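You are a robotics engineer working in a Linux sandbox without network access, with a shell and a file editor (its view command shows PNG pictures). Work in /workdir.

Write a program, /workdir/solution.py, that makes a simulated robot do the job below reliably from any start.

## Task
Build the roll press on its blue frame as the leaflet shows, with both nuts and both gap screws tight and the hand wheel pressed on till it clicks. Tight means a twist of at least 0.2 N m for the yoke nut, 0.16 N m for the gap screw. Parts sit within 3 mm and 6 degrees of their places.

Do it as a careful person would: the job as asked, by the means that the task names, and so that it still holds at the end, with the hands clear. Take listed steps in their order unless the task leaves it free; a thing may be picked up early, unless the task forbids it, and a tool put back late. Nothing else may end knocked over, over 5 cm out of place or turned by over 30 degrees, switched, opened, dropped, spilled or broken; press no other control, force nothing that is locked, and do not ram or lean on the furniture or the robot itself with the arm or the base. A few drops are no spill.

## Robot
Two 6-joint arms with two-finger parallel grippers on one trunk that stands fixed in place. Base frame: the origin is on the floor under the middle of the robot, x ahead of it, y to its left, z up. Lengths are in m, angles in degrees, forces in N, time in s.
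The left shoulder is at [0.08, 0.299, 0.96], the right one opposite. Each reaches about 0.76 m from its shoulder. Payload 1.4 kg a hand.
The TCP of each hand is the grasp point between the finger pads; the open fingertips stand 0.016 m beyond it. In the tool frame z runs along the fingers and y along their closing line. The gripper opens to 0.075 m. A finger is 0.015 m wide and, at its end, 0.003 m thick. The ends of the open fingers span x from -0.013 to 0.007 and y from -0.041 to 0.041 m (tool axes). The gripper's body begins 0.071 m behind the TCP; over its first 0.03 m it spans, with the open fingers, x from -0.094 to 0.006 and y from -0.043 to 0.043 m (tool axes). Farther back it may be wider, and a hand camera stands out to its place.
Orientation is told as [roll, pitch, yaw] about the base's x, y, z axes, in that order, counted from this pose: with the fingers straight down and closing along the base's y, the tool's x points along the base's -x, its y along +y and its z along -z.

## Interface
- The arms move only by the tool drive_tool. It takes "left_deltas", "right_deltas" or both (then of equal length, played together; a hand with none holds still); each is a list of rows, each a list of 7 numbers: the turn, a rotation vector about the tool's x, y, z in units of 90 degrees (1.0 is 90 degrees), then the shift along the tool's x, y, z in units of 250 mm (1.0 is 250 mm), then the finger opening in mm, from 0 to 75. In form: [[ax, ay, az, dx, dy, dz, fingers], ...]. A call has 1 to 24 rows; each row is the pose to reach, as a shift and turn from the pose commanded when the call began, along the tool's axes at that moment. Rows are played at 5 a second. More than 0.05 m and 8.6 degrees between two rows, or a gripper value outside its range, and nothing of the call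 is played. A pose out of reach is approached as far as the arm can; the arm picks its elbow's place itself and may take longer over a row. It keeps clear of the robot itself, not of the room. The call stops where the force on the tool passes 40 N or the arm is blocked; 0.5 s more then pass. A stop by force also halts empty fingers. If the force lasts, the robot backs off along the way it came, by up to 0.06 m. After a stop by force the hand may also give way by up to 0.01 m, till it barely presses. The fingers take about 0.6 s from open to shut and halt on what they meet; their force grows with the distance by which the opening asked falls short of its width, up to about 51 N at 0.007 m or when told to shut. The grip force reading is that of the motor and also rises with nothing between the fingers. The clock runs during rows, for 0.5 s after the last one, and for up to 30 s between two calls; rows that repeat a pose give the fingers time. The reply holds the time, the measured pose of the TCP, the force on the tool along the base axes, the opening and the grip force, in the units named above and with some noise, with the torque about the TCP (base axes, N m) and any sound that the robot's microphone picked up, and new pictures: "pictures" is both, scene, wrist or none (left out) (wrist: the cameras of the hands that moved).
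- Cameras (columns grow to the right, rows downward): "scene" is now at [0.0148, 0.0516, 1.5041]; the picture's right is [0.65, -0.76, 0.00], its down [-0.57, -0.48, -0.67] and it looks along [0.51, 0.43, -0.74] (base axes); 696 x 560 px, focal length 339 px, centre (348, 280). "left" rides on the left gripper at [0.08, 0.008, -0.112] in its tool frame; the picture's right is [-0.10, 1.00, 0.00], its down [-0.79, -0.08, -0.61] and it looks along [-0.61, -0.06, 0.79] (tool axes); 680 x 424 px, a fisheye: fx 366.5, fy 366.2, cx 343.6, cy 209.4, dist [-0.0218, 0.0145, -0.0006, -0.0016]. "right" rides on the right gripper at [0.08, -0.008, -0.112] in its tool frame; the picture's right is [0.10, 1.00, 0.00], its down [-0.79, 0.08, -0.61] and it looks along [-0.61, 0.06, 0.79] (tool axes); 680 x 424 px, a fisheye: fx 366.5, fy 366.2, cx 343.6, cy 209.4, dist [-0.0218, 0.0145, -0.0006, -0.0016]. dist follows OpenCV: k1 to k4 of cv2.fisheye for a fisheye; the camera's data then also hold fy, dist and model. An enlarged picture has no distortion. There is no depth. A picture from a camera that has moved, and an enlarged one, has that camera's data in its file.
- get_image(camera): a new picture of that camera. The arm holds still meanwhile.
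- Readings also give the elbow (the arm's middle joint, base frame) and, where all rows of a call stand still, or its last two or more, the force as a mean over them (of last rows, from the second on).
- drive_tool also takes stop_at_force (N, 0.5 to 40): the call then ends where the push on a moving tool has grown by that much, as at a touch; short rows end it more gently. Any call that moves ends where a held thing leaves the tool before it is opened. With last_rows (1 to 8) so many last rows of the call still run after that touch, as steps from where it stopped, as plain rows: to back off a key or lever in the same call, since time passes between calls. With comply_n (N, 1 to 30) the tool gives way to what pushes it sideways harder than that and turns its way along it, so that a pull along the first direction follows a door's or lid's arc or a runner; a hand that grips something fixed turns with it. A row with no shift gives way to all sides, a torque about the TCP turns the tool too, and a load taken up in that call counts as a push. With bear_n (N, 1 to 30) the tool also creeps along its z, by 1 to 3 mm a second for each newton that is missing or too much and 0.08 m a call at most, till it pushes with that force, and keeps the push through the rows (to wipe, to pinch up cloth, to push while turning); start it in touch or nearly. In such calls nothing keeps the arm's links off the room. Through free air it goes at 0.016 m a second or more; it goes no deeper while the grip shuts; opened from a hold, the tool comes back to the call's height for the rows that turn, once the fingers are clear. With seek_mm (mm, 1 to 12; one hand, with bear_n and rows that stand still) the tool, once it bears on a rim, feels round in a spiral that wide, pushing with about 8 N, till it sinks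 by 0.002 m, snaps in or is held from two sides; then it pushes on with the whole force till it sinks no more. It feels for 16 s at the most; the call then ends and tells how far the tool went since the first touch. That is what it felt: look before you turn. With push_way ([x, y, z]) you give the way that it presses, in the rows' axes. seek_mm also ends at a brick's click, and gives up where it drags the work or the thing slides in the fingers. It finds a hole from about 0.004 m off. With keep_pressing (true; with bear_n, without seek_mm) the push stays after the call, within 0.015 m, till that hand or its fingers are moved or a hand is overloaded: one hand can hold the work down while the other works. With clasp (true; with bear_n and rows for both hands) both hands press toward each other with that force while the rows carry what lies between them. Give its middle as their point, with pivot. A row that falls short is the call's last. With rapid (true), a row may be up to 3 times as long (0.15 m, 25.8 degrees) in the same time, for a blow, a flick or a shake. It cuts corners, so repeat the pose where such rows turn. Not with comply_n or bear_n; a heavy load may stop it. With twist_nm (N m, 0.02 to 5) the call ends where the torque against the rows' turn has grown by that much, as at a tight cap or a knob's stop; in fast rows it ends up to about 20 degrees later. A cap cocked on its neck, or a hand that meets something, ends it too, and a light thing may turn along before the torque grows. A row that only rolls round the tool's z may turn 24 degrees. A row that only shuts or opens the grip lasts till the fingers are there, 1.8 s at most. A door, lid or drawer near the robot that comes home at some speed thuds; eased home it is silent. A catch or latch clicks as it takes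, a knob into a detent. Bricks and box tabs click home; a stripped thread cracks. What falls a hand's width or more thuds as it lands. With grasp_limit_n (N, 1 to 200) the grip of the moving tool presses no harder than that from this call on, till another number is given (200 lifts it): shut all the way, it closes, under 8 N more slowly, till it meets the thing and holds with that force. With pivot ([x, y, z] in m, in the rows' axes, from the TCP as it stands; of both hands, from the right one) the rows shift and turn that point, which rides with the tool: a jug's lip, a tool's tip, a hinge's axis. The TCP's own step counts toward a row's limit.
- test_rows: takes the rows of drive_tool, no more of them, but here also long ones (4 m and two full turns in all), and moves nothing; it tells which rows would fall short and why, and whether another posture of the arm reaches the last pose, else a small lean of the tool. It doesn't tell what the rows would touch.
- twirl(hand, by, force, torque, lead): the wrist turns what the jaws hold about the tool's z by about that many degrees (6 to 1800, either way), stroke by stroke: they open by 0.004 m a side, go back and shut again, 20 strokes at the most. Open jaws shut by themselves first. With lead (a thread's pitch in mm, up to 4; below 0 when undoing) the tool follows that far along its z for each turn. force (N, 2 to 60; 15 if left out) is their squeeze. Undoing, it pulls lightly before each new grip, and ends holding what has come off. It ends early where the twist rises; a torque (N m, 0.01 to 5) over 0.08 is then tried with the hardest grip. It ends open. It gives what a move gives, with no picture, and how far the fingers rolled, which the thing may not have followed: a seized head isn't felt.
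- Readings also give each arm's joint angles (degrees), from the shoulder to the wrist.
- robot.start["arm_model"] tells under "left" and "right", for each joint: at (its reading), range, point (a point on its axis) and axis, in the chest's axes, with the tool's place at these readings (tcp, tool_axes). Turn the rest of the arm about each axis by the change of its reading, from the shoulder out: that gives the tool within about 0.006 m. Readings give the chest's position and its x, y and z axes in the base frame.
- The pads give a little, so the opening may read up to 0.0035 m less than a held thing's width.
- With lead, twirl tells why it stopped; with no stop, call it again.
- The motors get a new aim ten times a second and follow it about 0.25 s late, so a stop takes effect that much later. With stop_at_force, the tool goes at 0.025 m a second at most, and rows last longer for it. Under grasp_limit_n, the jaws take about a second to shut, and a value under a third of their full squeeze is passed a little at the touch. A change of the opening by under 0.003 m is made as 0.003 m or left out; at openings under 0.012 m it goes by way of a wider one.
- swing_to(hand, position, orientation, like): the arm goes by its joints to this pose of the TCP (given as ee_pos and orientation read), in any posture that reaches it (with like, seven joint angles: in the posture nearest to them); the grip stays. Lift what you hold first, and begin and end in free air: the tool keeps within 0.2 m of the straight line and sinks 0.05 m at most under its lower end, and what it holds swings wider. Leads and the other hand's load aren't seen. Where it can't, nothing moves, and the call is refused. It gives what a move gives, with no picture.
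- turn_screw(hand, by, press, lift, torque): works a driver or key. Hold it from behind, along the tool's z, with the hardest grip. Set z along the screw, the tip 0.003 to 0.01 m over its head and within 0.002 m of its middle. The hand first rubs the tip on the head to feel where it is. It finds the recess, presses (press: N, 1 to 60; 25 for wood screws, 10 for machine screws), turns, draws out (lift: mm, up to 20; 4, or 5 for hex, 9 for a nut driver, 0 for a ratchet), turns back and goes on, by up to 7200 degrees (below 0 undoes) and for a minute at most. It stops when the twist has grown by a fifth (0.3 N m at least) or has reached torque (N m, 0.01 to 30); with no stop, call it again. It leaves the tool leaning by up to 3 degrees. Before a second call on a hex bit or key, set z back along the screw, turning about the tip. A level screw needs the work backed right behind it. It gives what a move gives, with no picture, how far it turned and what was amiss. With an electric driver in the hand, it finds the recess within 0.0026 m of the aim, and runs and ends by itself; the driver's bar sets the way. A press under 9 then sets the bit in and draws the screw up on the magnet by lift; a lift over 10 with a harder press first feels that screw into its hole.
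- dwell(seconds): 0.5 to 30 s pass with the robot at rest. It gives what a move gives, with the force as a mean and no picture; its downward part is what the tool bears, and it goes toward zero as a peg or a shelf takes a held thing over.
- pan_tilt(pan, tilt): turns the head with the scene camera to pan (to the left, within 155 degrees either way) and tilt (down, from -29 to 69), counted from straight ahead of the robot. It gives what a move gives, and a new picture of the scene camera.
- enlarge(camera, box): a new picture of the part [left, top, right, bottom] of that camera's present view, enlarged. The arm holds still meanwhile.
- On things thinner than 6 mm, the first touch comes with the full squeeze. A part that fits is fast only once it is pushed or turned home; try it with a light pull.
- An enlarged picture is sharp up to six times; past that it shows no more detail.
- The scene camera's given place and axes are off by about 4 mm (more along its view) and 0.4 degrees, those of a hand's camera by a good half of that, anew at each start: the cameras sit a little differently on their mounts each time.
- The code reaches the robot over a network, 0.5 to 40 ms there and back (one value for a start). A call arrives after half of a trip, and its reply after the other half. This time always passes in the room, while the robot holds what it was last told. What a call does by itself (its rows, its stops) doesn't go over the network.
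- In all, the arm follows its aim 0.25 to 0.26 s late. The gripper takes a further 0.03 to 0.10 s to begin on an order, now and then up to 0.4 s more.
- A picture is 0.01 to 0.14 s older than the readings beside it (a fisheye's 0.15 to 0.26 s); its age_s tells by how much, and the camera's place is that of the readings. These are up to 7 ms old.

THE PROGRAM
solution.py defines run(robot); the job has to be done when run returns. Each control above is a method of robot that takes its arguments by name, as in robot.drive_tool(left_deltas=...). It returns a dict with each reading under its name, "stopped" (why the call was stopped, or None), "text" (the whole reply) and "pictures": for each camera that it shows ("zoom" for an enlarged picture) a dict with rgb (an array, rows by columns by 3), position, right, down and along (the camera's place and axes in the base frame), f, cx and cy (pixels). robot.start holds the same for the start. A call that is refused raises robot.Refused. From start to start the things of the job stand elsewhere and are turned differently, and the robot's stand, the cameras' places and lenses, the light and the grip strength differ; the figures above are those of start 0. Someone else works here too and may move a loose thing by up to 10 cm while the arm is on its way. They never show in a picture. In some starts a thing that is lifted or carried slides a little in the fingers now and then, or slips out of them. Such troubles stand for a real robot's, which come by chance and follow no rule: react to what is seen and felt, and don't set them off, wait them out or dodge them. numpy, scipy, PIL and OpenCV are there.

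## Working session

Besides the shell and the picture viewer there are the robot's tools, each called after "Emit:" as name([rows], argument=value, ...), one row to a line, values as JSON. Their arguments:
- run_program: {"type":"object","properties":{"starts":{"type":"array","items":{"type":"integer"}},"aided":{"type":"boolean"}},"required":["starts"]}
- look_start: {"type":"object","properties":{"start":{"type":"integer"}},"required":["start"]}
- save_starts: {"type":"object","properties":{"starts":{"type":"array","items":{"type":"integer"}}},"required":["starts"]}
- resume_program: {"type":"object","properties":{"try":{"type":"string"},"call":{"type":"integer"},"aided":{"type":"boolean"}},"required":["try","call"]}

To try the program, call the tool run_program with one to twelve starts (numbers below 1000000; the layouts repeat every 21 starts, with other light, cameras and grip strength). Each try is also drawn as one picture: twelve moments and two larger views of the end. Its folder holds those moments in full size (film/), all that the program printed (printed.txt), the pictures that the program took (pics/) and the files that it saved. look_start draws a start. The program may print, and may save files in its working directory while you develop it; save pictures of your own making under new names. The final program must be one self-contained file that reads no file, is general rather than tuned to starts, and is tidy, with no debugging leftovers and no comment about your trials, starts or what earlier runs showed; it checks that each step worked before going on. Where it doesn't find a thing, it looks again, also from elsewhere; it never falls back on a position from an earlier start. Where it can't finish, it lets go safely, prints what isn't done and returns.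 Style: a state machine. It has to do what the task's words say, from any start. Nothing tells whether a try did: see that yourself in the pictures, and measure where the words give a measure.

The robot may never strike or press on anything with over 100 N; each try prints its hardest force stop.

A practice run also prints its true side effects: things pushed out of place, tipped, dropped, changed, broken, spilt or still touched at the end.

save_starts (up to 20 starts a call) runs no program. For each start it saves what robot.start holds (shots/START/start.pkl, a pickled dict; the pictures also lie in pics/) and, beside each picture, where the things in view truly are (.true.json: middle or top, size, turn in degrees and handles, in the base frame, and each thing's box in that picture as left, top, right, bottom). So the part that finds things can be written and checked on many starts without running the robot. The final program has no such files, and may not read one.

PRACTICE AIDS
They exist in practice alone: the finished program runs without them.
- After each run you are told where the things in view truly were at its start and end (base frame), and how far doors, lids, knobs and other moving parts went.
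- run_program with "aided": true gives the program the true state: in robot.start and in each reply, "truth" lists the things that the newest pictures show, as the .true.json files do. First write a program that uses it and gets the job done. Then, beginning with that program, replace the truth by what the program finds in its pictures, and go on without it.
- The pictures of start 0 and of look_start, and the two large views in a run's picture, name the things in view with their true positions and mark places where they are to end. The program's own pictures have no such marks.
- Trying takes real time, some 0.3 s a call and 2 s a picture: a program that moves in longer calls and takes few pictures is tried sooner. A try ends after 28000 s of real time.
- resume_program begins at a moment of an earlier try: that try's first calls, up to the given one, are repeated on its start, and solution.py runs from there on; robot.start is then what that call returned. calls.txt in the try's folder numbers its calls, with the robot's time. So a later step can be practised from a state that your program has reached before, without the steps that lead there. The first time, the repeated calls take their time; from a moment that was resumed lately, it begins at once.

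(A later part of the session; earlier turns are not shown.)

```bash
cd /workdir && cat src/g_find.py src/h_plan.py
```

```text
# ---------------------------------------------------------------- finding things on the bench

class Look:
    """How a part is recognised: the colour, place and size of its most striking patch, and how it lies."""

    def __init__(self, colour, patch, size, height, yaws, spins=(0,), sure=0.5):
        self.colour, self.patch, self.size, self.height = colour, np.array(patch) * MM, size * MM, height * MM
        self.yaws, self.spins, self.sure = np.array(yaws) * DEG, np.array(spins) * DEG, sure


HALF_TURN = range(-90, 90, 15)
LOOKS = {"lower half": Look("bronze", (0, 0, 9), 30, 0, HALF_TURN),
         "upper half": Look("bronze", (0, 0, 9), 30, 0, HALF_TURN),
         "double": Look("bronze", (0, 0, 17), 30, 0, HALF_TURN),
         "nut": Look("bronze", (0, 0, 11), 30, 0, [0]),
         "yoke": Look("yellow", (0, 62, 6), 44, 0, range(0, 360, 5)),
         "screw": Look("red", (0, 0, 46), 28, 4, range(0, 30, 6)),
         "table": Look("white", (0, 0, 30), 44, 0, range(-90, 90, 10)),
         "wheel": Look("black", (0, 10, 0), 40, 36, range(0, 360, 10), (0, 6.4, 12.9, 19.3), 0.45),
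         "lower roll": Look("black", (0, 85, 0), 22, 31, range(0, 360, 3), sure=0.35),
         "upper roll": Look("black", (0, 85, 0), 22, 31, range(0, 360, 3), sure=0.35)}
BENCH_AREA = np.array([[-0.27, -0.55], [0.28, 0.48]])  # where parts are sought, in the frame's axes
BENCH_HEIGHT = 0.74  # of a usual workbench; the fit of the frame tells the true one


def scale_at(view, point):
    """Pixels per metre at a point."""
    return view.f[0] / norm(point - view.T[:3, 3])


def hidden(view, point, blockers):
    return any(shape.hides(apply(inv(T), view.T[:3, 3]), apply(inv(T), [point]), grow)[0] for shape, T, grow in blockers)


def footing(T):
    """The level pose on the bench under T, turned as its y axis is."""
    return pose((T[0, 3], T[1, 3], 0), rot(np.arctan2(-T[0, 1], T[1, 1]) * EZ))


def patches(view, colour, size, height):
    """The places on the bench where a patch of this colour and size stands out in the picture."""
    cell = 2 * MM
    axes = [np.arange(BENCH_AREA[0, i], BENCH_AREA[1, i], cell) for i in range(2)]
    ground = np.stack(np.broadcast_arrays(axes[0][:, None], axes[1], height), -1)
    uv = view.project(ground)
    seen = view.inside(uv, 5)
    image = sample(view.smooth(1.5), uv)
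    plain = likeness(image, "grey")
    if (seen & (plain > 0.5)).sum() < 200:
        return []
    light = np.log(image.mean(-1) + 15)
    light -= np.median(light[seen & (plain > 0.5)])
    mask = {"white": plain * ramp(light, 0.12, 0.3), "black": plain * ramp(light, -0.45, -0.85)}.get(colour, likeness(image, colour))

    def blurred(values, width):
        return cv2.GaussianBlur(values.astype(np.float32), (0, 0), width / cell)

    inner = blurred(mask, 0.3 * size)
    around = [np.roll(inner, np.rint(0.8 * size / cell * p).astype(int), (0, 1)) for p in polygon(12, 1)]
    merit = inner - np.max([np.minimum(a, b) for a, b in zip(around[:6], around[6:])], 0)
    bench = blurred(plain * (np.abs(light + 0.08) < 0.28), 0.03)
    peaks = (inner == cv2.dilate(inner, np.ones((7, 7)))) & (merit > 0.2) & (bench > 0.22) & seen
    return ground[peaks]


def spill(view, shape, T, colour):
    """How much of the shape's colour lies right beside its silhouette."""
    outlines = [cv2.convexHull(view.project(apply(T, c)).astype(np.float32))[:, 0] for c in shape.corners]
    width = max(2, int(1.5 * MM * scale_at(view, T[:3, 3])))
    low = np.clip(np.vstack(outlines).min(0).astype(int) - 4 * width, 0, view.extent - 2)
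    high = np.clip(np.vstack(outlines).max(0).astype(int) + 4 * width, low + 1, view.extent)
    mask = np.zeros((high - low)[::-1], np.uint8)
    for outline in outlines:
        cv2.fillConvexPoly(mask, np.rint(outline - low).astype(np.int32), 1)
    away = cv2.distanceTransform(1 - mask, cv2.DIST_L2, 3)
    beside = view.smooth(0.7)[low[1]:high[1], low[0]:high[0]][(away > width) & (away <= 3 * width)]
    return float(likeness(beside, colour).mean()) if len(beside) else 0.0


def grooved(view, T, height):
    """Whether the top of a bearing shows the lights and shades of a groove."""
    top = np.stack(np.broadcast_arrays(np.linspace(-11, 11, 23), np.array([[-6], [0], [6]]), height), -1) * MM
    light = sample(view.smooth(0.7), view.project(apply(T, top))).mean((0, 2)) + 15
    return light.max() > 1.3 * light.min()


def match(view, kind, patch, blockers):
    """The best fit of one kind of part at a patch, or None."""
    shape, look = SHAPES[kind], LOOKS[kind]
    scale = scale_at(view, patch)
    centre = view.on_level(view.project(patch), look.height + look.patch[2])
    blockers = [b for b in blockers if norm((b[1][:3, 3] - centre)[:2]) < b[0].size + shape.size + 0.1]
    tries = []
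    for yaw in look.yaws:
        T = pose(centre, rot(yaw * EZ)) @ pose(-look.patch)
        shift, merit = best_slide(view, [(shape, T)], blockers, 0.4 * look.size * scale, 1.3 * MM * scale)
        tries.append((merit, shifted(T, view.on_level(view.project(centre) + shift, centre[2]) - centre)))
    tries.sort(key=lambda t: -t[0])
    fits = []
    for merit, T in tries[:2]:
        stand = [(STANDS[kind], footing(T), 0)] if kind in STANDS else []
        for spin in look.spins if merit > 0.25 else []:
            prior = spread((5, 5, 1), (0.5, 10 if len(look.spins) > 1 else 0.5, 10))
            fit = fit_pose(shape, T @ pose(R=rot(spin * EY)), prior, [view], blockers + stand, max(5, 3 * MM * scale))
            if look.colour == "bronze":
                fit.merit -= 1.5 * spill(view, shape, fit.T, look.colour)
            fits.append(fit)
    return max(fits, key=lambda fit: fit.merit, default=None)


def identify(view, kinds, patch, blockers):
    """Which of the kinds lies at a patch, with its fit; None if the picture shows none of them surely."""
    fits = [(kind, match(view, kind, patch, blockers)) for kind in kinds if kind != "upper roll"]
    kind, fit = max(fits, key=lambda f: f[1].merit if f[1] else 0)
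    if fit is None or fit.merit < LOOKS[kind].sure:
        return None
    if kind in ("lower half", "upper half"):
        kind = "lower half" if grooved(view, fit.T, HALF_HIGH) else "upper half"
    return kind, fit


def roll_kind(view, T, blockers):
    """Which of the two rolls lies at T: the upper one has the long end. None if that end is not in view."""
    tip = apply(T, (0, -SHAFT_END * MM, 0))
    if hidden(view, tip, blockers) or not view.inside(view.project(tip), 8):
        return None
    share = fit_pose(SHAFT, T, spread(1, 0.3), [view], blockers, 2 * MM * scale_at(view, tip)).share
    note("shaft", round(share, 2))  # DEV
    return "upper roll" if share > 0.3 else "lower roll"


def detect(views, kinds, blockers, near=None):
    """The parts of these kinds that the pictures show on the bench, as (kind, fit), the surest first."""
    found = []
    for colour, size in sorted({(LOOKS[k].colour, LOOKS[k].size) for k in kinds}, key=lambda g: -g[1]):
        rivals = [k for k in LOOKS if (LOOKS[k].colour, LOOKS[k].size) == (colour, size)]
        height = LOOKS[rivals[0]].height + LOOKS[rivals[0]].patch[2]
        seeds = [(view, p) for view in views for p in patches(view, colour, size, height)]
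        seeds.sort(key=lambda s: np.abs(s[0].project(s[1]) / s[0].extent - 0.5).max())
        tried = []
        for view, patch in seeds:
            known = blockers + [(SHAPES[k], fit.T, 2 * MM) for k, fit in found]
            if sum(norm(patch - p) < 0.3 * size for p in tried) > 1 or hidden(view, patch, known):
                continue
            if near is None or norm((patch - near[0])[:2]) < near[1]:
                tried.append(patch)
                found += filter(None, [identify(view, rivals, patch, blockers)])
    return sorted(found, key=lambda f: -f[1].merit)


def enlarged(robot, wide, points):
    """The part of the scene camera's picture that holds the points, posed as `wide` is; None if they are outside."""
    uv = wide.project(points)
    low, high = np.maximum(uv.min(0), 0), np.minimum(uv.max(0), wide.extent)
    if (high - low).min() < 30:
        return None
    view = View(robot.enlarge(camera="scene", box=np.r_[low, high].astype(int).tolist())["pictures"]["zoom"])
    return view.at(wide.T @ inv(wide.told) @ view.told)


def around(point, radius, heights=(0, 0.06)):
    """The corners of a box about a point."""
    radius = np.broadcast_to(radius, 2)
    return np.array([point + (i * radius[0], j * radius[1], z) for i in (-1, 1) for j in (-1, 1) for z in heights])


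def find_frame(robot, wide):
    """The blue frame's pose in the robot's base frame, with its front toward the robot; None if it is not in view."""
    mask = cv2.morphologyEx((likeness(wide.smooth(0.7), "blue") > 0.5).astype(np.uint8), cv2.MORPH_CLOSE, np.ones((3, 3)))
    _, _, stats, centres = cv2.connectedComponentsWithStats(mask)
    for blob in 1 + np.argsort(-stats[1:, cv2.CC_STAT_AREA]):
        spot = wide.on_level(centres[blob], BENCH_HEIGHT + 0.025) - 0.025 * EZ
        if norm(spot[:2]) > 1.1 or stats[blob, cv2.CC_STAT_AREA] / scale_at(wide, spot) ** 2 < 0.008:
            continue
        view = enlarged(robot, wide, around(spot, 0.14, (0, 0.1)))
        if view is None:
            continue
        scale, tries = scale_at(view, spot), []
        for yaw in np.arctan2(spot[1], spot[0]) + np.arange(-88, 90, 4) * DEG:
            T = pose(spot, rot(yaw * EZ))
            shift, merit = best_slide(view, [(FRAME, T)], [], 0.04 * scale, 2.5 * MM * scale)
            tries.append((merit, shifted(T, view.on_level(view.project(spot) + shift, spot[2]) - spot)))
        T = max(tries, key=lambda t: t[0])[1]
        fit = fit_pose(FRAME, T, spread(25, (0.4, 0.4, 4)), [view], [], 8 * MM * scale)
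        if fit.share > 0.5:
            return fit.T
    return None
# ---------------------------------------------------------------- planning

class Seat:
    """A place in the press. Counted back along `way`: where the part meets its guides, and how high it may be let go."""

    def __init__(self, kind, name, at, entry, drop, way=-EZ):
        self.kind, self.name, self.T = kind, name, pose(np.array(at) * MM)
        self.entry, self.drop, self.way = entry * MM, drop * MM, way

    def at(self, rise):
        return shifted(self.T, -rise * self.way)


def press_seats():
    lower, upper = SILL_TOP + HALF_HIGH, SILL_TOP + HALF_HIGH + DOUBLE_HIGH
    yoke_top, screw_tip = POST_TOP + YOKE_HIGH, upper + HALF_HIGH

    def pair(kind, z, entry, drop, x=0.0):
        return [Seat(kind, f"{name} {kind}", (-side * x, side * STAND_Y, z), entry, drop) for name, side in SIDE.items()]

    return [*pair("lower half", SILL_TOP, POST_TOP - SILL_TOP, 45),
            Seat("lower roll", "lower roll", (0, 0, lower), 7, 0),
            *pair("double", lower, POST_TOP - lower, 28),
            Seat("upper roll", "upper roll", (0, 0, upper), 7, 0),
            *pair("upper half", upper, POST_TOP - upper, 13),
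            Seat("yoke", "yoke", (0, 0, POST_TOP), STUD_TOP - POST_TOP, 5),
            *pair("nut", yoke_top, STUD_TOP - yoke_top, 0, STUD_X),
            *pair("screw", screw_tip, yoke_top - screw_tip, 0),
            Seat("table", "rear table", (BLOCK_X, 0, BLOCK_TOP), PEG_TOP - BLOCK_TOP, 5),
            Seat("table", "front table", (-BLOCK_X, 0, BLOCK_TOP), PEG_TOP - BLOCK_TOP, 5),
            Seat("wheel", "hand wheel", (0, -81.5 - HUB_END, upper), SHAFT_END - 81.5, 0, EY)]


class Part:
    """A loose part on the bench."""

    def __init__(self, kind, T):
        self.kind, self.shape = kind, SHAPES[kind]
        self.T = T @ pose(R=rot(np.pi * EZ)) if kind == "yoke" and T[0, 0] < 0 else T


class Grip:
    """The tool's pose in a part's axes, with a spot of the finger pads (x, z) on a point of the part."""

    def __init__(self, point, bearing, tilt, width, cost=0.0, pad=(0, 8)):
        self.T = pose(np.array(point) * MM, tool_axes(tilt * DEG, bearing * DEG)) @ pose((-pad[0] * MM, 0, -pad[1] * MM))
        self.width, self.cost = width * MM, cost + 3 * (max(0, tilt - 20) / 35) ** 2 + max(0, 10 - tilt) / 30
        self.wide = min(self.width + 14 * MM, 75 * MM)
        self.loose = self.width + 6 * MM


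def grips(kind):
    tilts = range(-20, 71, 5)
    if kind in ("lower half", "upper half", "double"):
        top = DOUBLE_HIGH if kind == "double" else HALF_HIGH
        spots = [(0, -5, 0), (-6, -4.5, 0.2), (-11, -3.5, 0.6), (-9, 0, 1.0)]
        return [Grip((x, 0, top + z), 0, tilt, 25.2, cost) for x, z, cost in spots for tilt in tilts]
    if kind in ("lower roll", "upper roll"):
        return [Grip((0, 8, 0), b, tilt, 32.8, abs(tilt) / 60, (-3, 4)) for b in (-90, 90) for tilt in range(-10, 41, 10)]
    if kind == "yoke":
        arms = [Grip((x, y, 12), b, tilt, 24, 1.5) for x in (-27, 27) for y in (-66, 66) for b in (0, 180) for tilt in tilts]
        return arms + [Grip((0, 0, 12), b, tilt, 24.2) for b in (-90, 90) for tilt in tilts]
    if kind == "nut":
        return [Grip((0, 0, 13.5), 0, tilt, 23.2, pad=(1, 10)) for tilt in tilts]
    if kind == "screw":
        return [Grip((0, 0, 46), 0, tilt, 30.2) for tilt in tilts]
    if kind == "table":
        spots = [(0, 32, 0), (-9, 33, 0.3), (9, 33, 0.3), (-16, 35, 1), (15, 37, 1)]
        across = [Grip((0, y, 32), 90, tilt, 41.8, 1.5) for y in (0, -18) for tilt in tilts]
        return [Grip((x, 0, z), 0, tilt, 54, cost) for x, z, cost in spots for tilt in tilts] + across
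    return [Grip((0, 7, 0), b, tilt, 60.8, 1.5 - b * tilt / 3600, (-3, 4)) for b in (-90, 90) for tilt in range(0, 51, 10)]


def likenesses(kind):
    """The turns that leave a part as it is."""
    if kind in ("nut", "screw"):
        return [pose(R=rot(a * DEG * EZ)) for a in range(0, 360, 10)]
    if kind in ("lower roll", "upper roll", "wheel"):
        return [pose(R=rot(a * DEG * EY)) for a in range(-90, 91, 5)]
    return [pose(R=rot(a * DEG * EZ)) for a in ([0] if kind == "yoke" else [0, 180])]


def gap(shape, T, solids, cap=6 * MM):
    """The least distance between a shape and the solids, up to `cap`."""
    least = cap
    for other, place in solids:
        D = inv(place) @ T
        if norm(apply(D, shape.middle) - other.middle) < shape.size + other.size + cap:
            least = min(least, other.distance(apply(D, shape.skin), cap), shape.distance(apply(inv(D), other.cloud), cap))
    return least


def lowest(shape, T):
    return apply(T, shape.cloud)[:, 2].min()


def strain(arm, poses):
    """The cost of standing in these poses; inf if one is out of reach."""
    room = min(arm.solve(T)[1] for T in poses)
    return np.inf if room < 0 else 2 * max(0, 1 - room / (15 * DEG)) ** 2


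def crowding(least):
    return np.inf if least < 1.5 * MM else 3 * max(0, 1 - least / (6 * MM)) ** 2


def hover_over(kind):
    """How far the hand rises from a grip until the part, or the fingers, are clear."""
    return {"screw": 40, "wheel": 55, "table": 35, "yoke": 30}.get(kind, 38) * MM


def bench_cost(arm, grip, T, kind, solids, bound):
    """The cost of coming down on a part on the bench with the tool at T."""
    hand = hand_shape(arm.hand, grip.wide)
    cost = strain(arm, [T, shifted(T, hover_over(kind) * EZ)]) + 2 * abs(T[2, 1]) ** 2
    least = lowest(hand, T) + 2 * MM
    for rise in (0, 12, 25, 40):
        if cost + crowding(least) < bound:
            least = min(least, gap(hand, shifted(T, rise * MM * EZ), solids))
    return cost + crowding(least)


def seat_cost(arm, grip, seat, held, solids, bound):
    """The cost of bringing a part to its seat with the tool at `held` in its axes, and the rise at which to let go."""
    hand = hand_shape(arm.hand, grip.loose)
    cost = strain(arm, [seat.at(rise) @ held for rise in (seat.drop, approach_rise(seat))]) + 2 * abs(held[2, 1]) ** 2
    least, best = 6 * MM, (np.inf, 0.0)
    rises = np.r_[np.arange(approach_rise(seat), seat.drop, -15 * MM), np.linspace(seat.drop, 0, 1 + int(seat.drop / (2.4 * MM)))]
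    for rise in rises:
        if cost + crowding(least) >= min(bound, best[0]):
            break
        least = min(least, gap(hand, seat.at(rise) @ held, solids))
        if rise <= seat.drop:
            best = min(best, (cost + crowding(least) + 2 * rise / max(seat.drop, MM), rise))
    return best


def approach_rise(seat):
    """The rise from which a part comes straight to its seat."""
    top = {"lower roll": STUD_TOP + 16, "upper roll": STUD_TOP + 16, "table": 55}.get(seat.kind, STUD_TOP + 8) * MM
    return seat.entry + 10 * MM if seat.kind == "wheel" else top - seat.T[2, 3]


class Plan:
    """Which arm takes which part with which grip; `take` and `give` are the tool's poses in part and seat axes."""

    def __init__(self, cost, arm, part, grip, take, seat, give, release):
        self.cost, self.arm, self.part, self.grip, self.take = cost, arm, part, grip, take
        self.seat, self.give, self.release = seat, give, release


def best_plan(arms, parts, seat, solids_without):
    """The cheapest way to bring one of the parts to the seat, or None. `solids_without(part)` lists the obstacles."""
    best, bound = None, 14.0
    turns = likenesses(seat.kind)
    for arm in arms:
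        for grip in sorted(grips(seat.kind), key=lambda g: g.cost):
            holds = [turn @ grip.T for turn in turns]
            takes = [(strain(arm, [part.T @ h]), i, j) for i, part in enumerate(parts) for j, h in enumerate(holds)]
            gives = [(strain(arm, [seat.at(seat.entry) @ h]) + 2 * h[2, 1] ** 2, j) for j, h in enumerate(holds)]
            there, give, release = bound - grip.cost - min(takes)[0], None, 0.0
            for least, j in sorted(gives):
                if least < there:
                    cost, rise = seat_cost(arm, grip, seat, holds[j], solids_without(parts[min(takes)[1]]), there)
                    if cost < there:
                        there, give, release = cost, holds[j], rise
            for least, i, j in sorted(takes) if give is not None else []:
                if grip.cost + there + least < bound:
                    solids = solids_without(None)
                    cost = grip.cost + there + bench_cost(arm, grip, parts[i].T @ holds[j], seat.kind, solids, bound - grip.cost - there)
                    if cost < bound:
                        best, bound = Plan(cost, arm, parts[i], grip, holds[j], seat, give, release), cost
    return best


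class Bench:
    """What stands where: the press as far as it is built, the loose parts, their stands, the leaflet, the robot's chest."""

    def __init__(self, base):
        self.base = base
        self.press, self.parts, self.stands = [(FRAME, np.eye(4))], [], []

    def add(self, part):
        self.parts.append(part)
        place = footing(part.T)
        if part.kind in STANDS and all(norm((place - T)[:3, 3]) > 15 * MM for _, T in self.stands):
            self.stands.append((STANDS[part.kind], place))

    def visible(self, without=None):
        return self.press + self.stands + [(p.shape, p.T) for p in self.parts if p is not without]

    def solids(self, without=None):
        return self.visible(without) + [(LEAFLET, np.eye(4)), (CHEST, self.base)]


def ascent(arm, q, bodies, height):
    """The joint angles on the way up from q until everything in the hand is above `height`."""
    route = [q]
    while len(route) < 30 and min(lowest(shape, arm.tool(route[-1]) @ place) for shape, place in bodies) < height:
        q, room = arm.solve(shifted(arm.tool(route[-1]), 10 * MM * EZ))
        route.append(q if room > 8 * DEG else route[-1] - 1 * DEG * np.eye(6)[1])
    return route


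def paced(arm, route, stride=32 * MM):
    """The route in even steps, one a row, with a gentle start and end."""
    poses = [arm.tool(q) for q in route]
    steps = [pose_step(a, b) for a, b in zip(poses, poses[1:])]
    along = np.cumsum([0] + [max(norm(s[:3]) / stride, norm(s[3:]) / (6.5 * DEG), 1e-6) for s in steps])
    pace = np.ones(int(along[-1] + 2.3))
    pace[[0, -1]] = 0.35
    marks = np.cumsum(pace) / pace.sum() * along[-1]
    return np.array([np.interp(marks, along, joint) for joint in np.transpose(route)]).T


def passage(arm, goal, bodies, solids):
    """The lowest route to the joint angles `goal` that keeps the bodies in the hand clear of the solids."""
    def room(q):
        T = arm.tool(q)
        return min(min(gap(shape, T @ place, solids, 20 * MM), lowest(shape, T @ place)) for shape, place in bodies)

    start = arm.angles()
    near = norm((arm.tool(goal) - arm.tool())[:2, 3]) < 50 * MM
    routes = []
    for height in np.array([0] * near + [80, 110, 140, 170, 200, 240]) * MM:
        up, down = ascent(arm, start, bodies, height), ascent(arm, goal, bodies, height)
        across = np.linspace(up[-1], down[-1], 3 + int(np.abs(up[-1] - down[-1]).max() / (2 * DEG)))
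        route = up + list(across[1:-1]) + down[::-1]
        least = min(room(q) for q in across)
        routes.append((least, route))
        if least >= (min(room(start), room(goal)) - 1 * MM if height == 0 else 15 * MM):
            return paced(arm, route)
    return paced(arm, max(routes, key=lambda r: r[0])[1])


def viewpoint(arm, target, tilt, bearing, distance):
    """The tool's pose from which the hand camera looks straight at the target."""
    R = tool_axes(tilt, bearing)
    return pose(target - R @ (arm.mount[:3, 3] + distance * arm.mount[:3, 2]), R)
```

```bash
cd /workdir && cat src/j_job.py w/devlib.py w/build.py w/dev.py w/show.py w/fl.py
```

```text
# ---------------------------------------------------------------- the job

PARKED = np.array([0, 10, 95, 60, 90, 0]) * DEG
AXLES = {"nut": EZ, "screw": EZ, "lower roll": EY, "upper roll": EY, "wheel": EY}  # what a round part may spin about
LOBES = {"screw": 12, "wheel": 14}


class Trouble(Exception):
    """A step cannot be done."""


def own_turn(kind, R):
    """The turn nearest to R that leaves a part of this kind in its place."""
    if kind in AXLES:
        u = np.roll(AXLES[kind], 1)
        v = np.cross(AXLES[kind], u)
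        return pose(R=rot(AXLES[kind] * np.arctan2(v @ R @ u - u @ R @ v, u @ R @ u + v @ R @ v)))
    return max(likenesses(kind), key=lambda turn: np.trace(turn[:3, :3].T @ R))


def tolerance(across, along, turn, line):
    """Weights for a miss: so much across a line, so much along it, and so much of a turn count as 1."""
    weights = np.zeros((6, 6))
    weights[:3, :3] = (np.eye(3) - np.outer(line, line)) / across + np.outer(line, line) / along
    weights[3:, 3:] = np.eye(3) / turn
    return weights


def carried_over(T, doubt):
    """A pose's covariance, given in some axes, in the axes of T as seen from those."""
    R = T[:3, :3].T
    A = np.block([[R, -R @ skew(T[:3, 3])], [np.zeros((3, 3)), R]])
    return A @ doubt @ A.T


class Job:
    """A state machine: each state is a method that returns the next one."""

    def __init__(self, robot):
        self.robot = robot
        self.arms = [Arm(robot, hand, np.eye(4)) for hand in SIDE]
        self.seats = press_seats()
        self.pan = robot.start["head pan, tilt"][0]
        self.bench = self.wide = self.plan = self.held = self.busy = None
        self.setbacks = 0

    def run(self, state):
        while state:
            checkpoint(self, state)  # DEV
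            try:
                state = state()
            except Trouble as trouble:
                print("Stopped:", trouble)
                state = None

    # ---- getting to know the bench

    def parked(self, arm):
        return PARKED + np.eye(6)[0] * (-SIDE[arm.hand] * self.pan - 80) * DEG

    def begin(self):
        for arm in self.arms:
            arm.swing(self.parked(arm))
        for turn in (0, 45, -45, 90, -90):
            self.wide = View(self.robot.pan_tilt(pan=float(np.clip(self.pan + turn, -150, 150)), tilt=54)["pictures"]["scene"])
            frame = find_frame(self.robot, self.wide)
            if frame is not None:
                break
        else:
            raise Trouble("the blue frame is not to be seen")
        self.bench = Bench(inv(frame))
        self.wide.T = inv(frame) @ self.wide.told
        for arm in self.arms:
            arm.base = self.bench.base
        note("frame", frame[:3, 3], heading(frame) / DEG)  # DEV
        return self.survey

    def blockers(self, without=None, arm=None):
        things = [(shape, T, 0.5 * MM) for shape, T in self.bench.visible(without)]
        if arm is not None:
            things.append((hand_shape(arm.hand, arm.width, False), arm.tool(), 1.5 * MM))
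        return things

    def survey(self):
        size = np.diff(BENCH_AREA, axis=0)[0] / (2, 4)
        middles = [np.r_[BENCH_AREA[0] + size * (i + 0.5, j + 0.5), 0] for i in range(2) for j in range(4)]
        views = [enlarged(self.robot, self.wide, around(middle, size / 2 + 0.02, (0, 0.04))) for middle in middles]
        for kind, fit in detect(list(filter(None, views)), list(LOOKS), self.blockers()):
            note("found", kind, fit.T[:3, 3], round(heading(fit.T) / DEG), round(fit.merit, 2))  # DEV
            if kind == "lower roll":
                view = enlarged(self.robot, self.wide, around(fit.T[:3, 3], 0.12, (-0.02, 0.02)))
                fit = fit_pose(SHAPES[kind], fit.T, spread((3, 3, 1), (0.5, 0.5, 3)), [view], [(RACK, footing(fit.T), 0)])
                kind = roll_kind(view, fit.T, self.blockers())
            if sum(p.kind == kind for p in self.bench.parts) < sum(s.kind == kind for s in self.seats):
                self.bench.add(Part(kind, fit.T))
        return self.calibrate

    def calibrate(self):
        """Each arm that reaches the frame looks at it from three sides."""
        useful = []
        for arm in self.arms:
            toward = -apply(arm.base, shoulder(arm.hand))
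            bearing = np.arctan2(toward[1], toward[0])
            poses = []
            for least, turn, distance, z in ((5, 0, 0.38, 0.06), (5, 35, 0.32, 0.06), (5, -35, 0.32, 0.06), (40, 0, 0.3, 0.08)):
                choices = [viewpoint(arm, z * EZ, (least + more) * DEG, bearing + turn * DEG, distance) for more in range(0, 31, 5)]
                poses += [T for T in choices if arm.solve(T)[1] > 10 * DEG][:1]
            if len(poses) < 3:
                continue
            for k, T in enumerate(poses):
                self.travel(arm, T)
                search = (0.08, 0.03, 0.02, 0.02)[k]
                view = arm.look(around(np.zeros(3), 0.1 + search, (0, 0.12)))
                fit = arm.locate(view, FRAME, np.eye(4), np.zeros((6, 6)), self.blockers(arm=arm)[-1:], search)
                if fit.share < 0.4:
                    raise Trouble("a hand camera does not find the frame")
            useful.append(arm)
        self.arms = useful
        return self.choose

    # ---- moving about

    def travel(self, arm, goal):
        """Take an arm, with what it holds, to a tool pose or to joint angles; the other arm makes room first."""
        if self.busy not in (None, arm):
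            self.park()
        self.busy = arm
        if not arm.aim_known:
            arm.swing(arm.q)
        bodies = [(hand_shape(arm.hand, max(arm.opening, arm.width)), np.eye(4))]
        if self.held is not None:
            bodies.append((self.plan.part.shape, arm.eye() @ self.held))
        arm.follow(passage(arm, arm.solve(goal)[0] if goal.ndim == 2 else goal, bodies, self.bench.solids()))

    def park(self):
        if self.busy is not None:
            self.travel(self.busy, self.parked(self.busy))
            self.busy = None

    # ---- taking a part

    def choose(self):
        if not self.seats:
            return self.finish
        seat = self.seats[0]
        parts = [p for p in self.bench.parts if p.kind == seat.kind]
        if not parts:
            raise Trouble(f"no {seat.kind} is to be seen")
        self.plan = best_plan(self.arms, parts, seat, self.bench.solids)
        if self.plan is None:
            raise Trouble(f"no way to bring the {seat.name}")
        note("plan", seat.name, self.plan.arm.hand, round(self.plan.cost, 1), self.plan.take[:3, 3], self.plan.give[:3, 2], self.plan.release)  # DEV
        return self.pick

    def sight_part(self, arm, part, search):
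        """Fit a loose part in a new picture of the hand camera."""
        view = arm.look(around(apply(part.T, part.shape.middle), 0.8 * part.shape.size + search, (-0.02, 0.02)))
        doubt = np.linalg.inv(spread((3, 3, 0.3), (0.3, 10 if part.kind == "wheel" else 0.3, 3)))
        fit = arm.locate(view, part.shape, part.T, doubt, self.blockers(part, arm), search)
        note("part", part.kind, round(fit.share, 2), pose_step(part.T, fit.T) / UNITS)  # DEV
        if fit.share > 0.3:
            part.T = fit.T
        return fit.share > 0.3

    def pick(self):
        plan = self.plan
        arm, part = plan.arm, plan.part
        hover = hover_over(part.kind) * EZ
        arm.opening = plan.grip.wide
        self.travel(arm, shifted(part.T @ plan.take, hover))
        if not self.sight_part(arm, part, 15 * MM):
            raise Trouble("part not seen")
        above = shifted(part.T @ plan.take, hover)
        if norm((above - arm.tool())[:2, 3]) > 4 * MM:
            arm.go(above)
        arm.go(part.T @ plan.take)
        self.sight_part(arm, part, 3 * MM)
        T = part.T @ plan.take
        arm.settle(T, T[:3, 3], tolerance(1.5 * MM, 1.5 * MM, 2 * DEG, EZ), 4)
        arm.grip(0)
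        note("width", arm.width / MM, plan.grip.width / MM)  # DEV
        if abs(arm.width + 1.5 * MM - plan.grip.width) > 3.5 * MM:
            raise Trouble("grip failed")
        off = pose_step(part.T @ plan.take, arm.tool()) * (1, 0, 1, 0, 1, 0)
        self.held = inv(step_pose(plan.take, off) @ arm.eye())
        self.bench.parts.remove(part)
        arm.weight = WEIGHTS.get(part.kind, 0.5)
        arm.go(shifted(arm.tool(), hover))
        return self.carry

    # ---- putting it in

    def held_pose(self):
        return self.plan.arm.camera() @ self.held

    def tool_for(self, rise):
        """The tool's pose that brings the held part to its seat, so far short of it."""
        plan = self.plan
        grip = plan.arm.eye() @ self.held
        return plan.seat.at(rise) @ own_turn(plan.seat.kind, (plan.give @ grip)[:3, :3]) @ inv(grip)

    def sight_frame(self, search):
        """Fit the frame in a new picture, around the seat that is being filled."""
        arm, seat, shape = self.plan.arm, self.plan.seat, self.plan.part.shape
        view = arm.look(around(apply(seat.at(seat.entry), shape.middle), 0.07, (-0.07, 0.03)))
        others = self.blockers(arm=arm)[1:] + [(shape, seat.T if self.held is None else self.held_pose(), 2 * MM)]
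        return arm.locate(view, FRAME, np.eye(4), np.zeros((6, 6)), others, search), view

    def sight_held(self, search):
        """Fit the held part in a close picture."""
        arm, shape = self.plan.arm, self.plan.part.shape
        view = arm.look(np.vstack([apply(shifted(self.held_pose(), 4 * MM * e), shape.cloud) for e in (EZ, -EZ, EY, -EY)]), 70)
        doubt = carried_over(arm.eye() @ self.held, np.linalg.inv(spread(2, (0.7, 2, 0.7))))
        fit = search_pose(shape, self.held_pose(), np.linalg.inv(doubt), view, self.blockers(arm=arm), search)
        note("held", round(fit.share, 2), pose_step(self.held_pose(), fit.T) / UNITS)  # DEV
        if fit.share > 0.3:
            self.held = inv(view.T) @ fit.T

    def rise(self):
        seat = self.plan.seat
        return float((seat.T[:3, 3] - self.held_pose()[:3, 3]) @ seat.way)

    def carry(self):
        arm, seat = self.plan.arm, self.plan.seat
        self.travel(arm, self.tool_for(approach_rise(seat)))
        self.sight_frame(8 * MM)
        self.sight_held(5 * MM)
        T = self.tool_for(self.rise())
        arm.settle(T, seat.at(self.rise())[:3, 3], tolerance(1.2 * MM, 4 * MM, 2 * DEG, seat.way), 3)
        return self.insert

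    def insert(self):
        plan = self.plan
        arm, seat = plan.arm, plan.seat
        arm.go(self.tool_for(seat.entry + 5 * MM))
        self.sight_frame(0)
        mouth = seat.at(seat.entry)[:3, 3]
        for shift in np.array([0, 0.9, -0.9, 1.8, -1.8]) * MM:
            dive = arm.slopes(arm.angles(), mouth)[:3, 1]
            back = -3.5 * MM * dive / (dive @ seat.way) + shift * EX
            T = shifted(self.tool_for(seat.entry), back)
            if self.rise() < seat.entry + 1.5 * MM:
                arm.go(shifted(T, -2 * MM * seat.way))
            lever = {"yoke": 70, "lower roll": 40, "upper roll": 40}.get(seat.kind, 20)
            arm.settle(T, mouth + back, tolerance(0.45 * MM, 2 * MM, 0.45 / lever, unit(dive)), 10)
            before = arm.angles()
            for depth in (4 * MM, 5 * MM, 6 * MM):
                arm.follow([arm.angles() + np.eye(6)[1] * (self.rise() - seat.entry + depth) / (dive @ seat.way)])
                note("dive", (self.rise() - seat.entry) / MM, (arm.angles() - before) / DEG, arm.wrench[:3], self.held_pose()[:3, 3] / MM)  # DEV
                if self.rise() < seat.entry - 2.5 * MM:
                    return self.lower
        raise Trouble("does not go in")

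    def lower(self):
        plan = self.plan
        arm = plan.arm
        arm.go(self.tool_for(plan.release - 1 * MM), stride=6 * MM, free=False)
        note("lowered", self.rise() / MM, plan.release / MM, arm.wrench[:3])  # DEV
        self.sight_frame(0)  # DEV
        note('inslot', pose_step(plan.seat.T, self.held_pose() @ inv(own_turn(plan.seat.kind, self.held_pose()[:3, :3]))) / UNITS)  # DEV
        return self.release

    def release(self):
        plan = self.plan
        arm, seat = plan.arm, plan.seat
        T = self.tool_for(approach_rise(seat))
        arm.weight = 0.0
        arm.grip(plan.grip.loose)
        self.held = None
        arm.go(T)
        view = self.sight_frame(0)[1]
        fit = search_pose(plan.part.shape, seat.T, spread((1, 1, 3), 2), view, self.blockers(arm=arm), 5 * MM)
        note("check", seat.name, round(fit.share, 2), pose_step(seat.T, fit.T) / UNITS)  # DEV
        self.bench.press.append((plan.part.shape, seat.T))
        self.seats.remove(seat)
        return self.choose

    def finish(self):
        self.park()


WEIGHTS = {"lower roll": 2.5, "upper roll": 2.5, "lower half": 0.9, "upper half": 0.9, "double": 1.7}


def run(robot):
    if develop(robot):  # DEV
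        return  # DEV
    job = Job(robot)
    job.run(job.begin)
# ---------------------------------------------------------------- development only
import glob, io, os, pickle, time, traceback
UNITS = np.array([MM] * 3 + [DEG] * 3)
np.set_printoptions(precision=2, suppress=True, linewidth=200)
DEV = dict(n=0, pic=0, log=[], t=0.0, robot=None, stop=None)
def note(*a):
    with open("notes.txt", "a") as f:
        print(f"[{DEV['n']} {DEV['t']:.0f}s]", *[round(float(x), 3) if isinstance(x, (float, np.floating)) else x for x in a], file=f)
def trace(tag, arm, **k):
    DEV["log"].append(dict(tag=tag, n=DEV["n"], hand=arm.hand, q=arm.q.copy(), slack=arm.slack, state=arm.state.copy(), wrench=arm.wrench, weight=arm.weight, width=arm.width, **k))
    if tag == "settled": note("  settled", k["tries"], round(k["size"], 2), k["miss"] / UNITS)
    if tag == "locate": note("  locate", round(k["share"], 2), k["step"] / UNITS, "chi", round(k["chi"], 1))
def replay(shape, T, info, view, blockers, search, fit):
    name = [k for k, v in SHAPES.items() if v is shape] + ["frame" if shape is FRAME else "other"]
    v = view.at(view.T); v.rgb = None; v.cache = {}
    with open(f"k{DEV['n']:04d}_{name[0].replace(' ', '')}.pkl", "wb") as f: Saver(f).dump((shape, T, info, v, blockers, search, fit))
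def _names():
    d = {id(v): ("g", k) for k, v in globals().items() if isinstance(v, (type, Shape)) and getattr(v, "__module__", __name__) == __name__}
    d.update({id(v): ("s", k) for k, v in SHAPES.items()}); d.update({id(v): ("t", k) for k, v in STANDS.items()})
    d[id(DEV["robot"])] = ("r", 0); d.pop(id(None), None)
    return d
class Saver(pickle.Pickler):
    def persistent_id(s, o):
        if not hasattr(s, "names"): s.names = _names()
        if isinstance(o, dict) and "pictures" in o and "text" in o: return ("v", {k: v for k, v in o.items() if k != "pictures"})
        if isinstance(o, Shape) and hasattr(o, "key"): return ("h", o.key)
        return s.names.get(id(o))
class Loader(pickle.Unpickler):
    def persistent_load(s, p):
        return {"g": lambda k: globals()[k], "s": SHAPES.get, "t": STANDS.get, "r": lambda k: DEV["robot"], "v": lambda k: k, "h": lambda k: gripper_shape(*k)}[p[0]](p[1])
_gripper_shape = gripper_shape
def gripper_shape(*k):
    s = _gripper_shape(*k); s.key = k; return s
class Counting:
    def __init__(s, robot): s.r = robot; s.start = robot.start; s.Refused = robot.Refused
    def __getattr__(s, name):
        def call(**k):
            r = getattr(s.r, name)(**k); DEV["n"] += 1; DEV["t"] = r.get("t", DEV["t"])
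            for cam, p in r.get("pictures", {}).items():
                if name in ("enlarge", "get_image"): DEV["last"] = (DEV["n"], cam)
            if r.get("stopped"): note("STOPPED", name, r["stopped"])
            for line in r["text"].splitlines():
                if any(w in line.lower() for w in ("sound", "click", "thud", "crack", "heard", "short", "microphone")): note("TEXT", line[:200])
            return r
        return call
def checkpoint(job, state):
    name = state.__name__
    note("==", name, job.seats[0].name if job.seats else "")
    if job.wide is not None: job.wide.cache = {}
    wide = job.wide.rgb if job.wide is not None else None
    if job.wide is not None: job.wide.rgb = None
    lenses = [a.lens.rgb for a in job.arms]
    for a in job.arms: a.lens.rgb = None
    with open(f"c{DEV['n']:04d}_{name}.ck", "wb") as f: Saver(f).dump((job, name, DEV["n"]))
    if job.wide is not None: job.wide.rgb = wide
    pickle.dump(DEV["log"], open("log.pkl", "wb"))
    if STOP and STOP(job, name): raise SystemExit
def develop(robot):
    DEV["robot"] = Counting(robot)
    try:
        if RESUME and robot.start["t"] > 0:
            job, name, DEV["n"] = Loader(open(RESUME, "rb")).load()
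            if EXPERIMENT: EXPERIMENT(job)
            else: job.run(getattr(job, RESUME_STATE or name))
        else:
            job = Job(DEV["robot"]); job.run(job.begin)
    except SystemExit: pass
    except Exception:
        note(traceback.format_exc()); print(traceback.format_exc()[-600:])
    pickle.dump(DEV["log"], open("log.pkl", "wb"))
    return True
RESUME = RESUME_STATE = STOP = EXPERIMENT = None
"""build.py [final] | [key=value ...] [x=file]"""
import glob,sys,re
src='\n\n'.join(open(f).read().rstrip('\n')+'\n' for f in sorted(glob.glob('/workdir/src/*.py')))
if sys.argv[1:2]==['final']:
    src=''.join(l for l in src.splitlines(True) if not l.rstrip().endswith('# DEV'))
else:
    src+='\n\n'+open('/workdir/w/devlib.py').read()
    for a in sys.argv[1:]:
        k,v=a.split('=',1)
        if k=='x': src+='\n'+open(v).read()
        elif k=='resume':
            run,n=v.split(':'); f=sorted(glob.glob(f'/workdir/runs/{run}*/c{int(n):04d}_*.ck'),key=__import__('os').path.getmtime)[-1]; src+=f'\nRESUME={f!r}\n'; print(f)
        elif k=='state': src+=f'\nRESUME_STATE={v!r}\n'
        elif k=='stop': src+=f'\nSTOP=lambda job,name: name=="choose" and job.seats and job.seats[0].name=={v!r}\n'
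open('/workdir/solution.py','w').write(src)
compile(src,'solution.py','exec')
import glob,os,pickle,json,sys
for _f in sorted(glob.glob('/workdir/src/*.py'))+['/workdir/w/devlib.py']: exec(compile(open(_f).read(),_f,'exec'))
def note(*a): print(*[round(float(x), 3) if isinstance(x, (float, np.floating)) else x for x in a])
def replay(*a): pass
np.set_printoptions(precision=2,suppress=True,linewidth=170)
sys.path.insert(0,'/workdir/w')
from mont import mont
def loadpic(f):
    f=f[:-4] if f.endswith('.png') else f
    p=pickle.load(open(f+'.pkl','rb')) if os.path.exists(f+'.pkl') else json.load(open(f+'.json'))
    p['rgb']=cv2.imread(f+'.png')[:,:,::-1].copy(); return p
def loadkept(f):
    a=list(Loader(open(f,'rb')).load()); d,n=os.path.dirname(f),int(os.path.basename(f)[1:5])
    off=int(open(d+'/offset').read()) if os.path.exists(d+'/offset') else 0
    g=[x for x in glob.glob(f'{d}/pics/*.png') if int(os.path.basename(x).split('_')[0])==n-off]
    a[3].rgb=cv2.imread(g[0])[:,:,::-1].copy(); return a
def loadck(f): return Loader(open(f,'rb')).load()[0]
def draw(view,items,flip=False,scale=1,crop=None,pad=25):
    im=cv2.resize(view.rgb[:,:,::-1],None,fx=scale,fy=scale,interpolation=cv2.INTER_CUBIC).copy(); allu=[]
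    for sh,T in items:
        P,_,_,col,cont,_=sh.outline(apply(inv(T),view.T[:3,3]))
        u=(view.project(apply(T,P))+.5)*scale-.5; allu.append(u)
        for q,c in zip(u,cont):
            if np.abs(q).max()<5000: cv2.circle(im,(int(q[0]*16),int(q[1]*16)),10,(0,255,0) if c else (255,0,255),-1,cv2.LINE_AA,4)
    if crop:
        u=allu[-1]; a=np.maximum(u.min(0)-pad,0).astype(int); b=(u.max(0)+pad).astype(int); im=im[a[1]:b[1],a[0]:b[0]]
    return im[::-1,::-1].copy() if flip else im
"""show.py run pattern[,pattern] [cols] [scale] [crop]"""
exec(open('/workdir/w/dev.py').read())
fs=[f for p in sys.argv[2].split(',') for f in sorted(glob.glob(f'/workdir/runs/{sys.argv[1]}*/k*{p}*.pkl'))]
cols=int(sys.argv[3]) if len(sys.argv)>3 else 4; sc=float(sys.argv[4]) if len(sys.argv)>4 else .6; crop=int(sys.argv[5]) if len(sys.argv)>5 else 0
ims=[];labs=[]
for f in fs:
    shape,T,info,v,bl,search,fit=loadkept(f); im=draw(v,[(shape,fit.T)] if crop>=0 else [],v.T[2,3]<.6,2 if crop>0 else 1,crop>0,crop)
    if crop>0: im=cv2.resize(im,None,fx=680/max(im.shape),fy=680/max(im.shape),interpolation=cv2.INTER_AREA)
    ims.append(im); labs.append(f.split('/')[-2][9:]+' '+f.split('/')[-1][1:-4]+f' {fit.share:.2f}')
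mont(ims,'/workdir/w/m1.png',cols,sc,labs)
exec(open('/workdir/w/dev.py').read())
L=pickle.load(open(glob.glob(f'runs/{sys.argv[1]}*/log.pkl')[0],'rb')); a,b=(int(x) for x in sys.argv[2:4])
for e in L:
    if e['tag']=='follow' and a<=e['n']<=b:
        q=e['q'].copy(); q[0]+=e['slack']; r=e['route']
        print(e['n'],e['hand'][0],len(r)-1,'want',' '.join(f'{x:6.2f}' for x in (r[-1]-r[-2])/DEG),'| short',' '.join(f'{x:5.2f}' if w else f'{x:4.1f}.' for x,w in zip((r[-1]-q)/DEG,e['ways'][-1])),e['wrench'][:3])
```

```bash
cd /workdir && ls runs runs/016*/ | head -80; ls runs/016_start6/pics | head -20; ls runs/016_start6/pics | wc -l; head -30 runs/016_start6/calls.txt
```

```text
runs:
003_start1
004_start1
005_start1
006_start1
007_start1
008_start1
009_start1
010_start1
011_start1
011_start2
011_start3
012_start1
012_start2
013_start1
013_start2
013_start21
013_start25
013_start32
013_start47
013_start55
013_start70
013_start8
013_start9
014_start1
015_start6
016_start6
016_start9

runs/016_start6/:
c0000_begin.ck
c0004_survey.ck
c0015_calibrate.ck
c0035_choose.ck
c0035_pick.ck
c0046_carry.ck
c0052_insert.ck
c0062_lower.ck
c0064_release.ck
c0067_choose.ck
c0067_pick.ck
c0078_carry.ck
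c0083_insert.ck
c0090_lower.ck
c0092_release.ck
c0095_choose.ck
c0095_pick.ck
c0106_carry.ck
c0112_insert.ck
c0126_lower.ck
c0128_release.ck
c0131_choose.ck
c0131_pick.ck
c0140_carry.ck
c0144_insert.ck
calls.txt
film
film.png
k0018_frame.pkl
k0020_frame.pkl
k0022_frame.pkl
k0024_frame.pkl
k0029_frame.pkl
k0031_frame.pkl
k0033_frame.pkl
k0035_frame.pkl
k0040_lowerhalf.pkl
k0042_lowerhalf.pkl
k0048_frame.pkl
k0049_lowerhalf.pkl
k0054_frame.pkl
k0064_frame.pkl
k0067_frame.pkl
k0067_lowerhalf.pkl
k0072_lowerhalf.pkl
k0075_lowerhalf.pkl
k0081_frame.pkl
k0082_lowerhalf.pkl
k0085_frame.pkl
k0092_frame.pkl
000_left.json
000_left.png
000_right.json
000_right.png
000_scene.json
000_scene.png
003_scene.json
003_scene.png
004_zoom.json
004_zoom.png
005_zoom.json
005_zoom.png
006_zoom.json
006_zoom.png
007_zoom.json
007_zoom.png
008_zoom.json
008_zoom.png
009_zoom.json
009_zoom.png
100
1 2.1 s swing_to
2 3.3 s swing_to
3 4.4 s pan_tilt
4 4.4 s enlarge
5 5.1 s enlarge
6 5.1 s enlarge
7 5.1 s enlarge
8 5.2 s enlarge
9 5.2 s enlarge
10 5.2 s enlarge
11 5.2 s enlarge
12 5.3 s enlarge
13 26.1 s enlarge
14 26.1 s enlarge
15 26.2 s enlarge
16 29.5 s drive_tool
17 32.6 s drive_tool
18 32.6 s enlarge
19 36.1 s drive_tool
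20 36.1 s enlarge
21 40.5 s drive_tool
22 40.5 s enlarge
23 44.2 s drive_tool
24 44.2 s enlarge
25 48.0 s drive_tool
26 51.3 s drive_tool
27 55.1 s drive_tool
28 58.8 s drive_tool
29 58.8 s enlarge
30 62.0 s drive_tool
```

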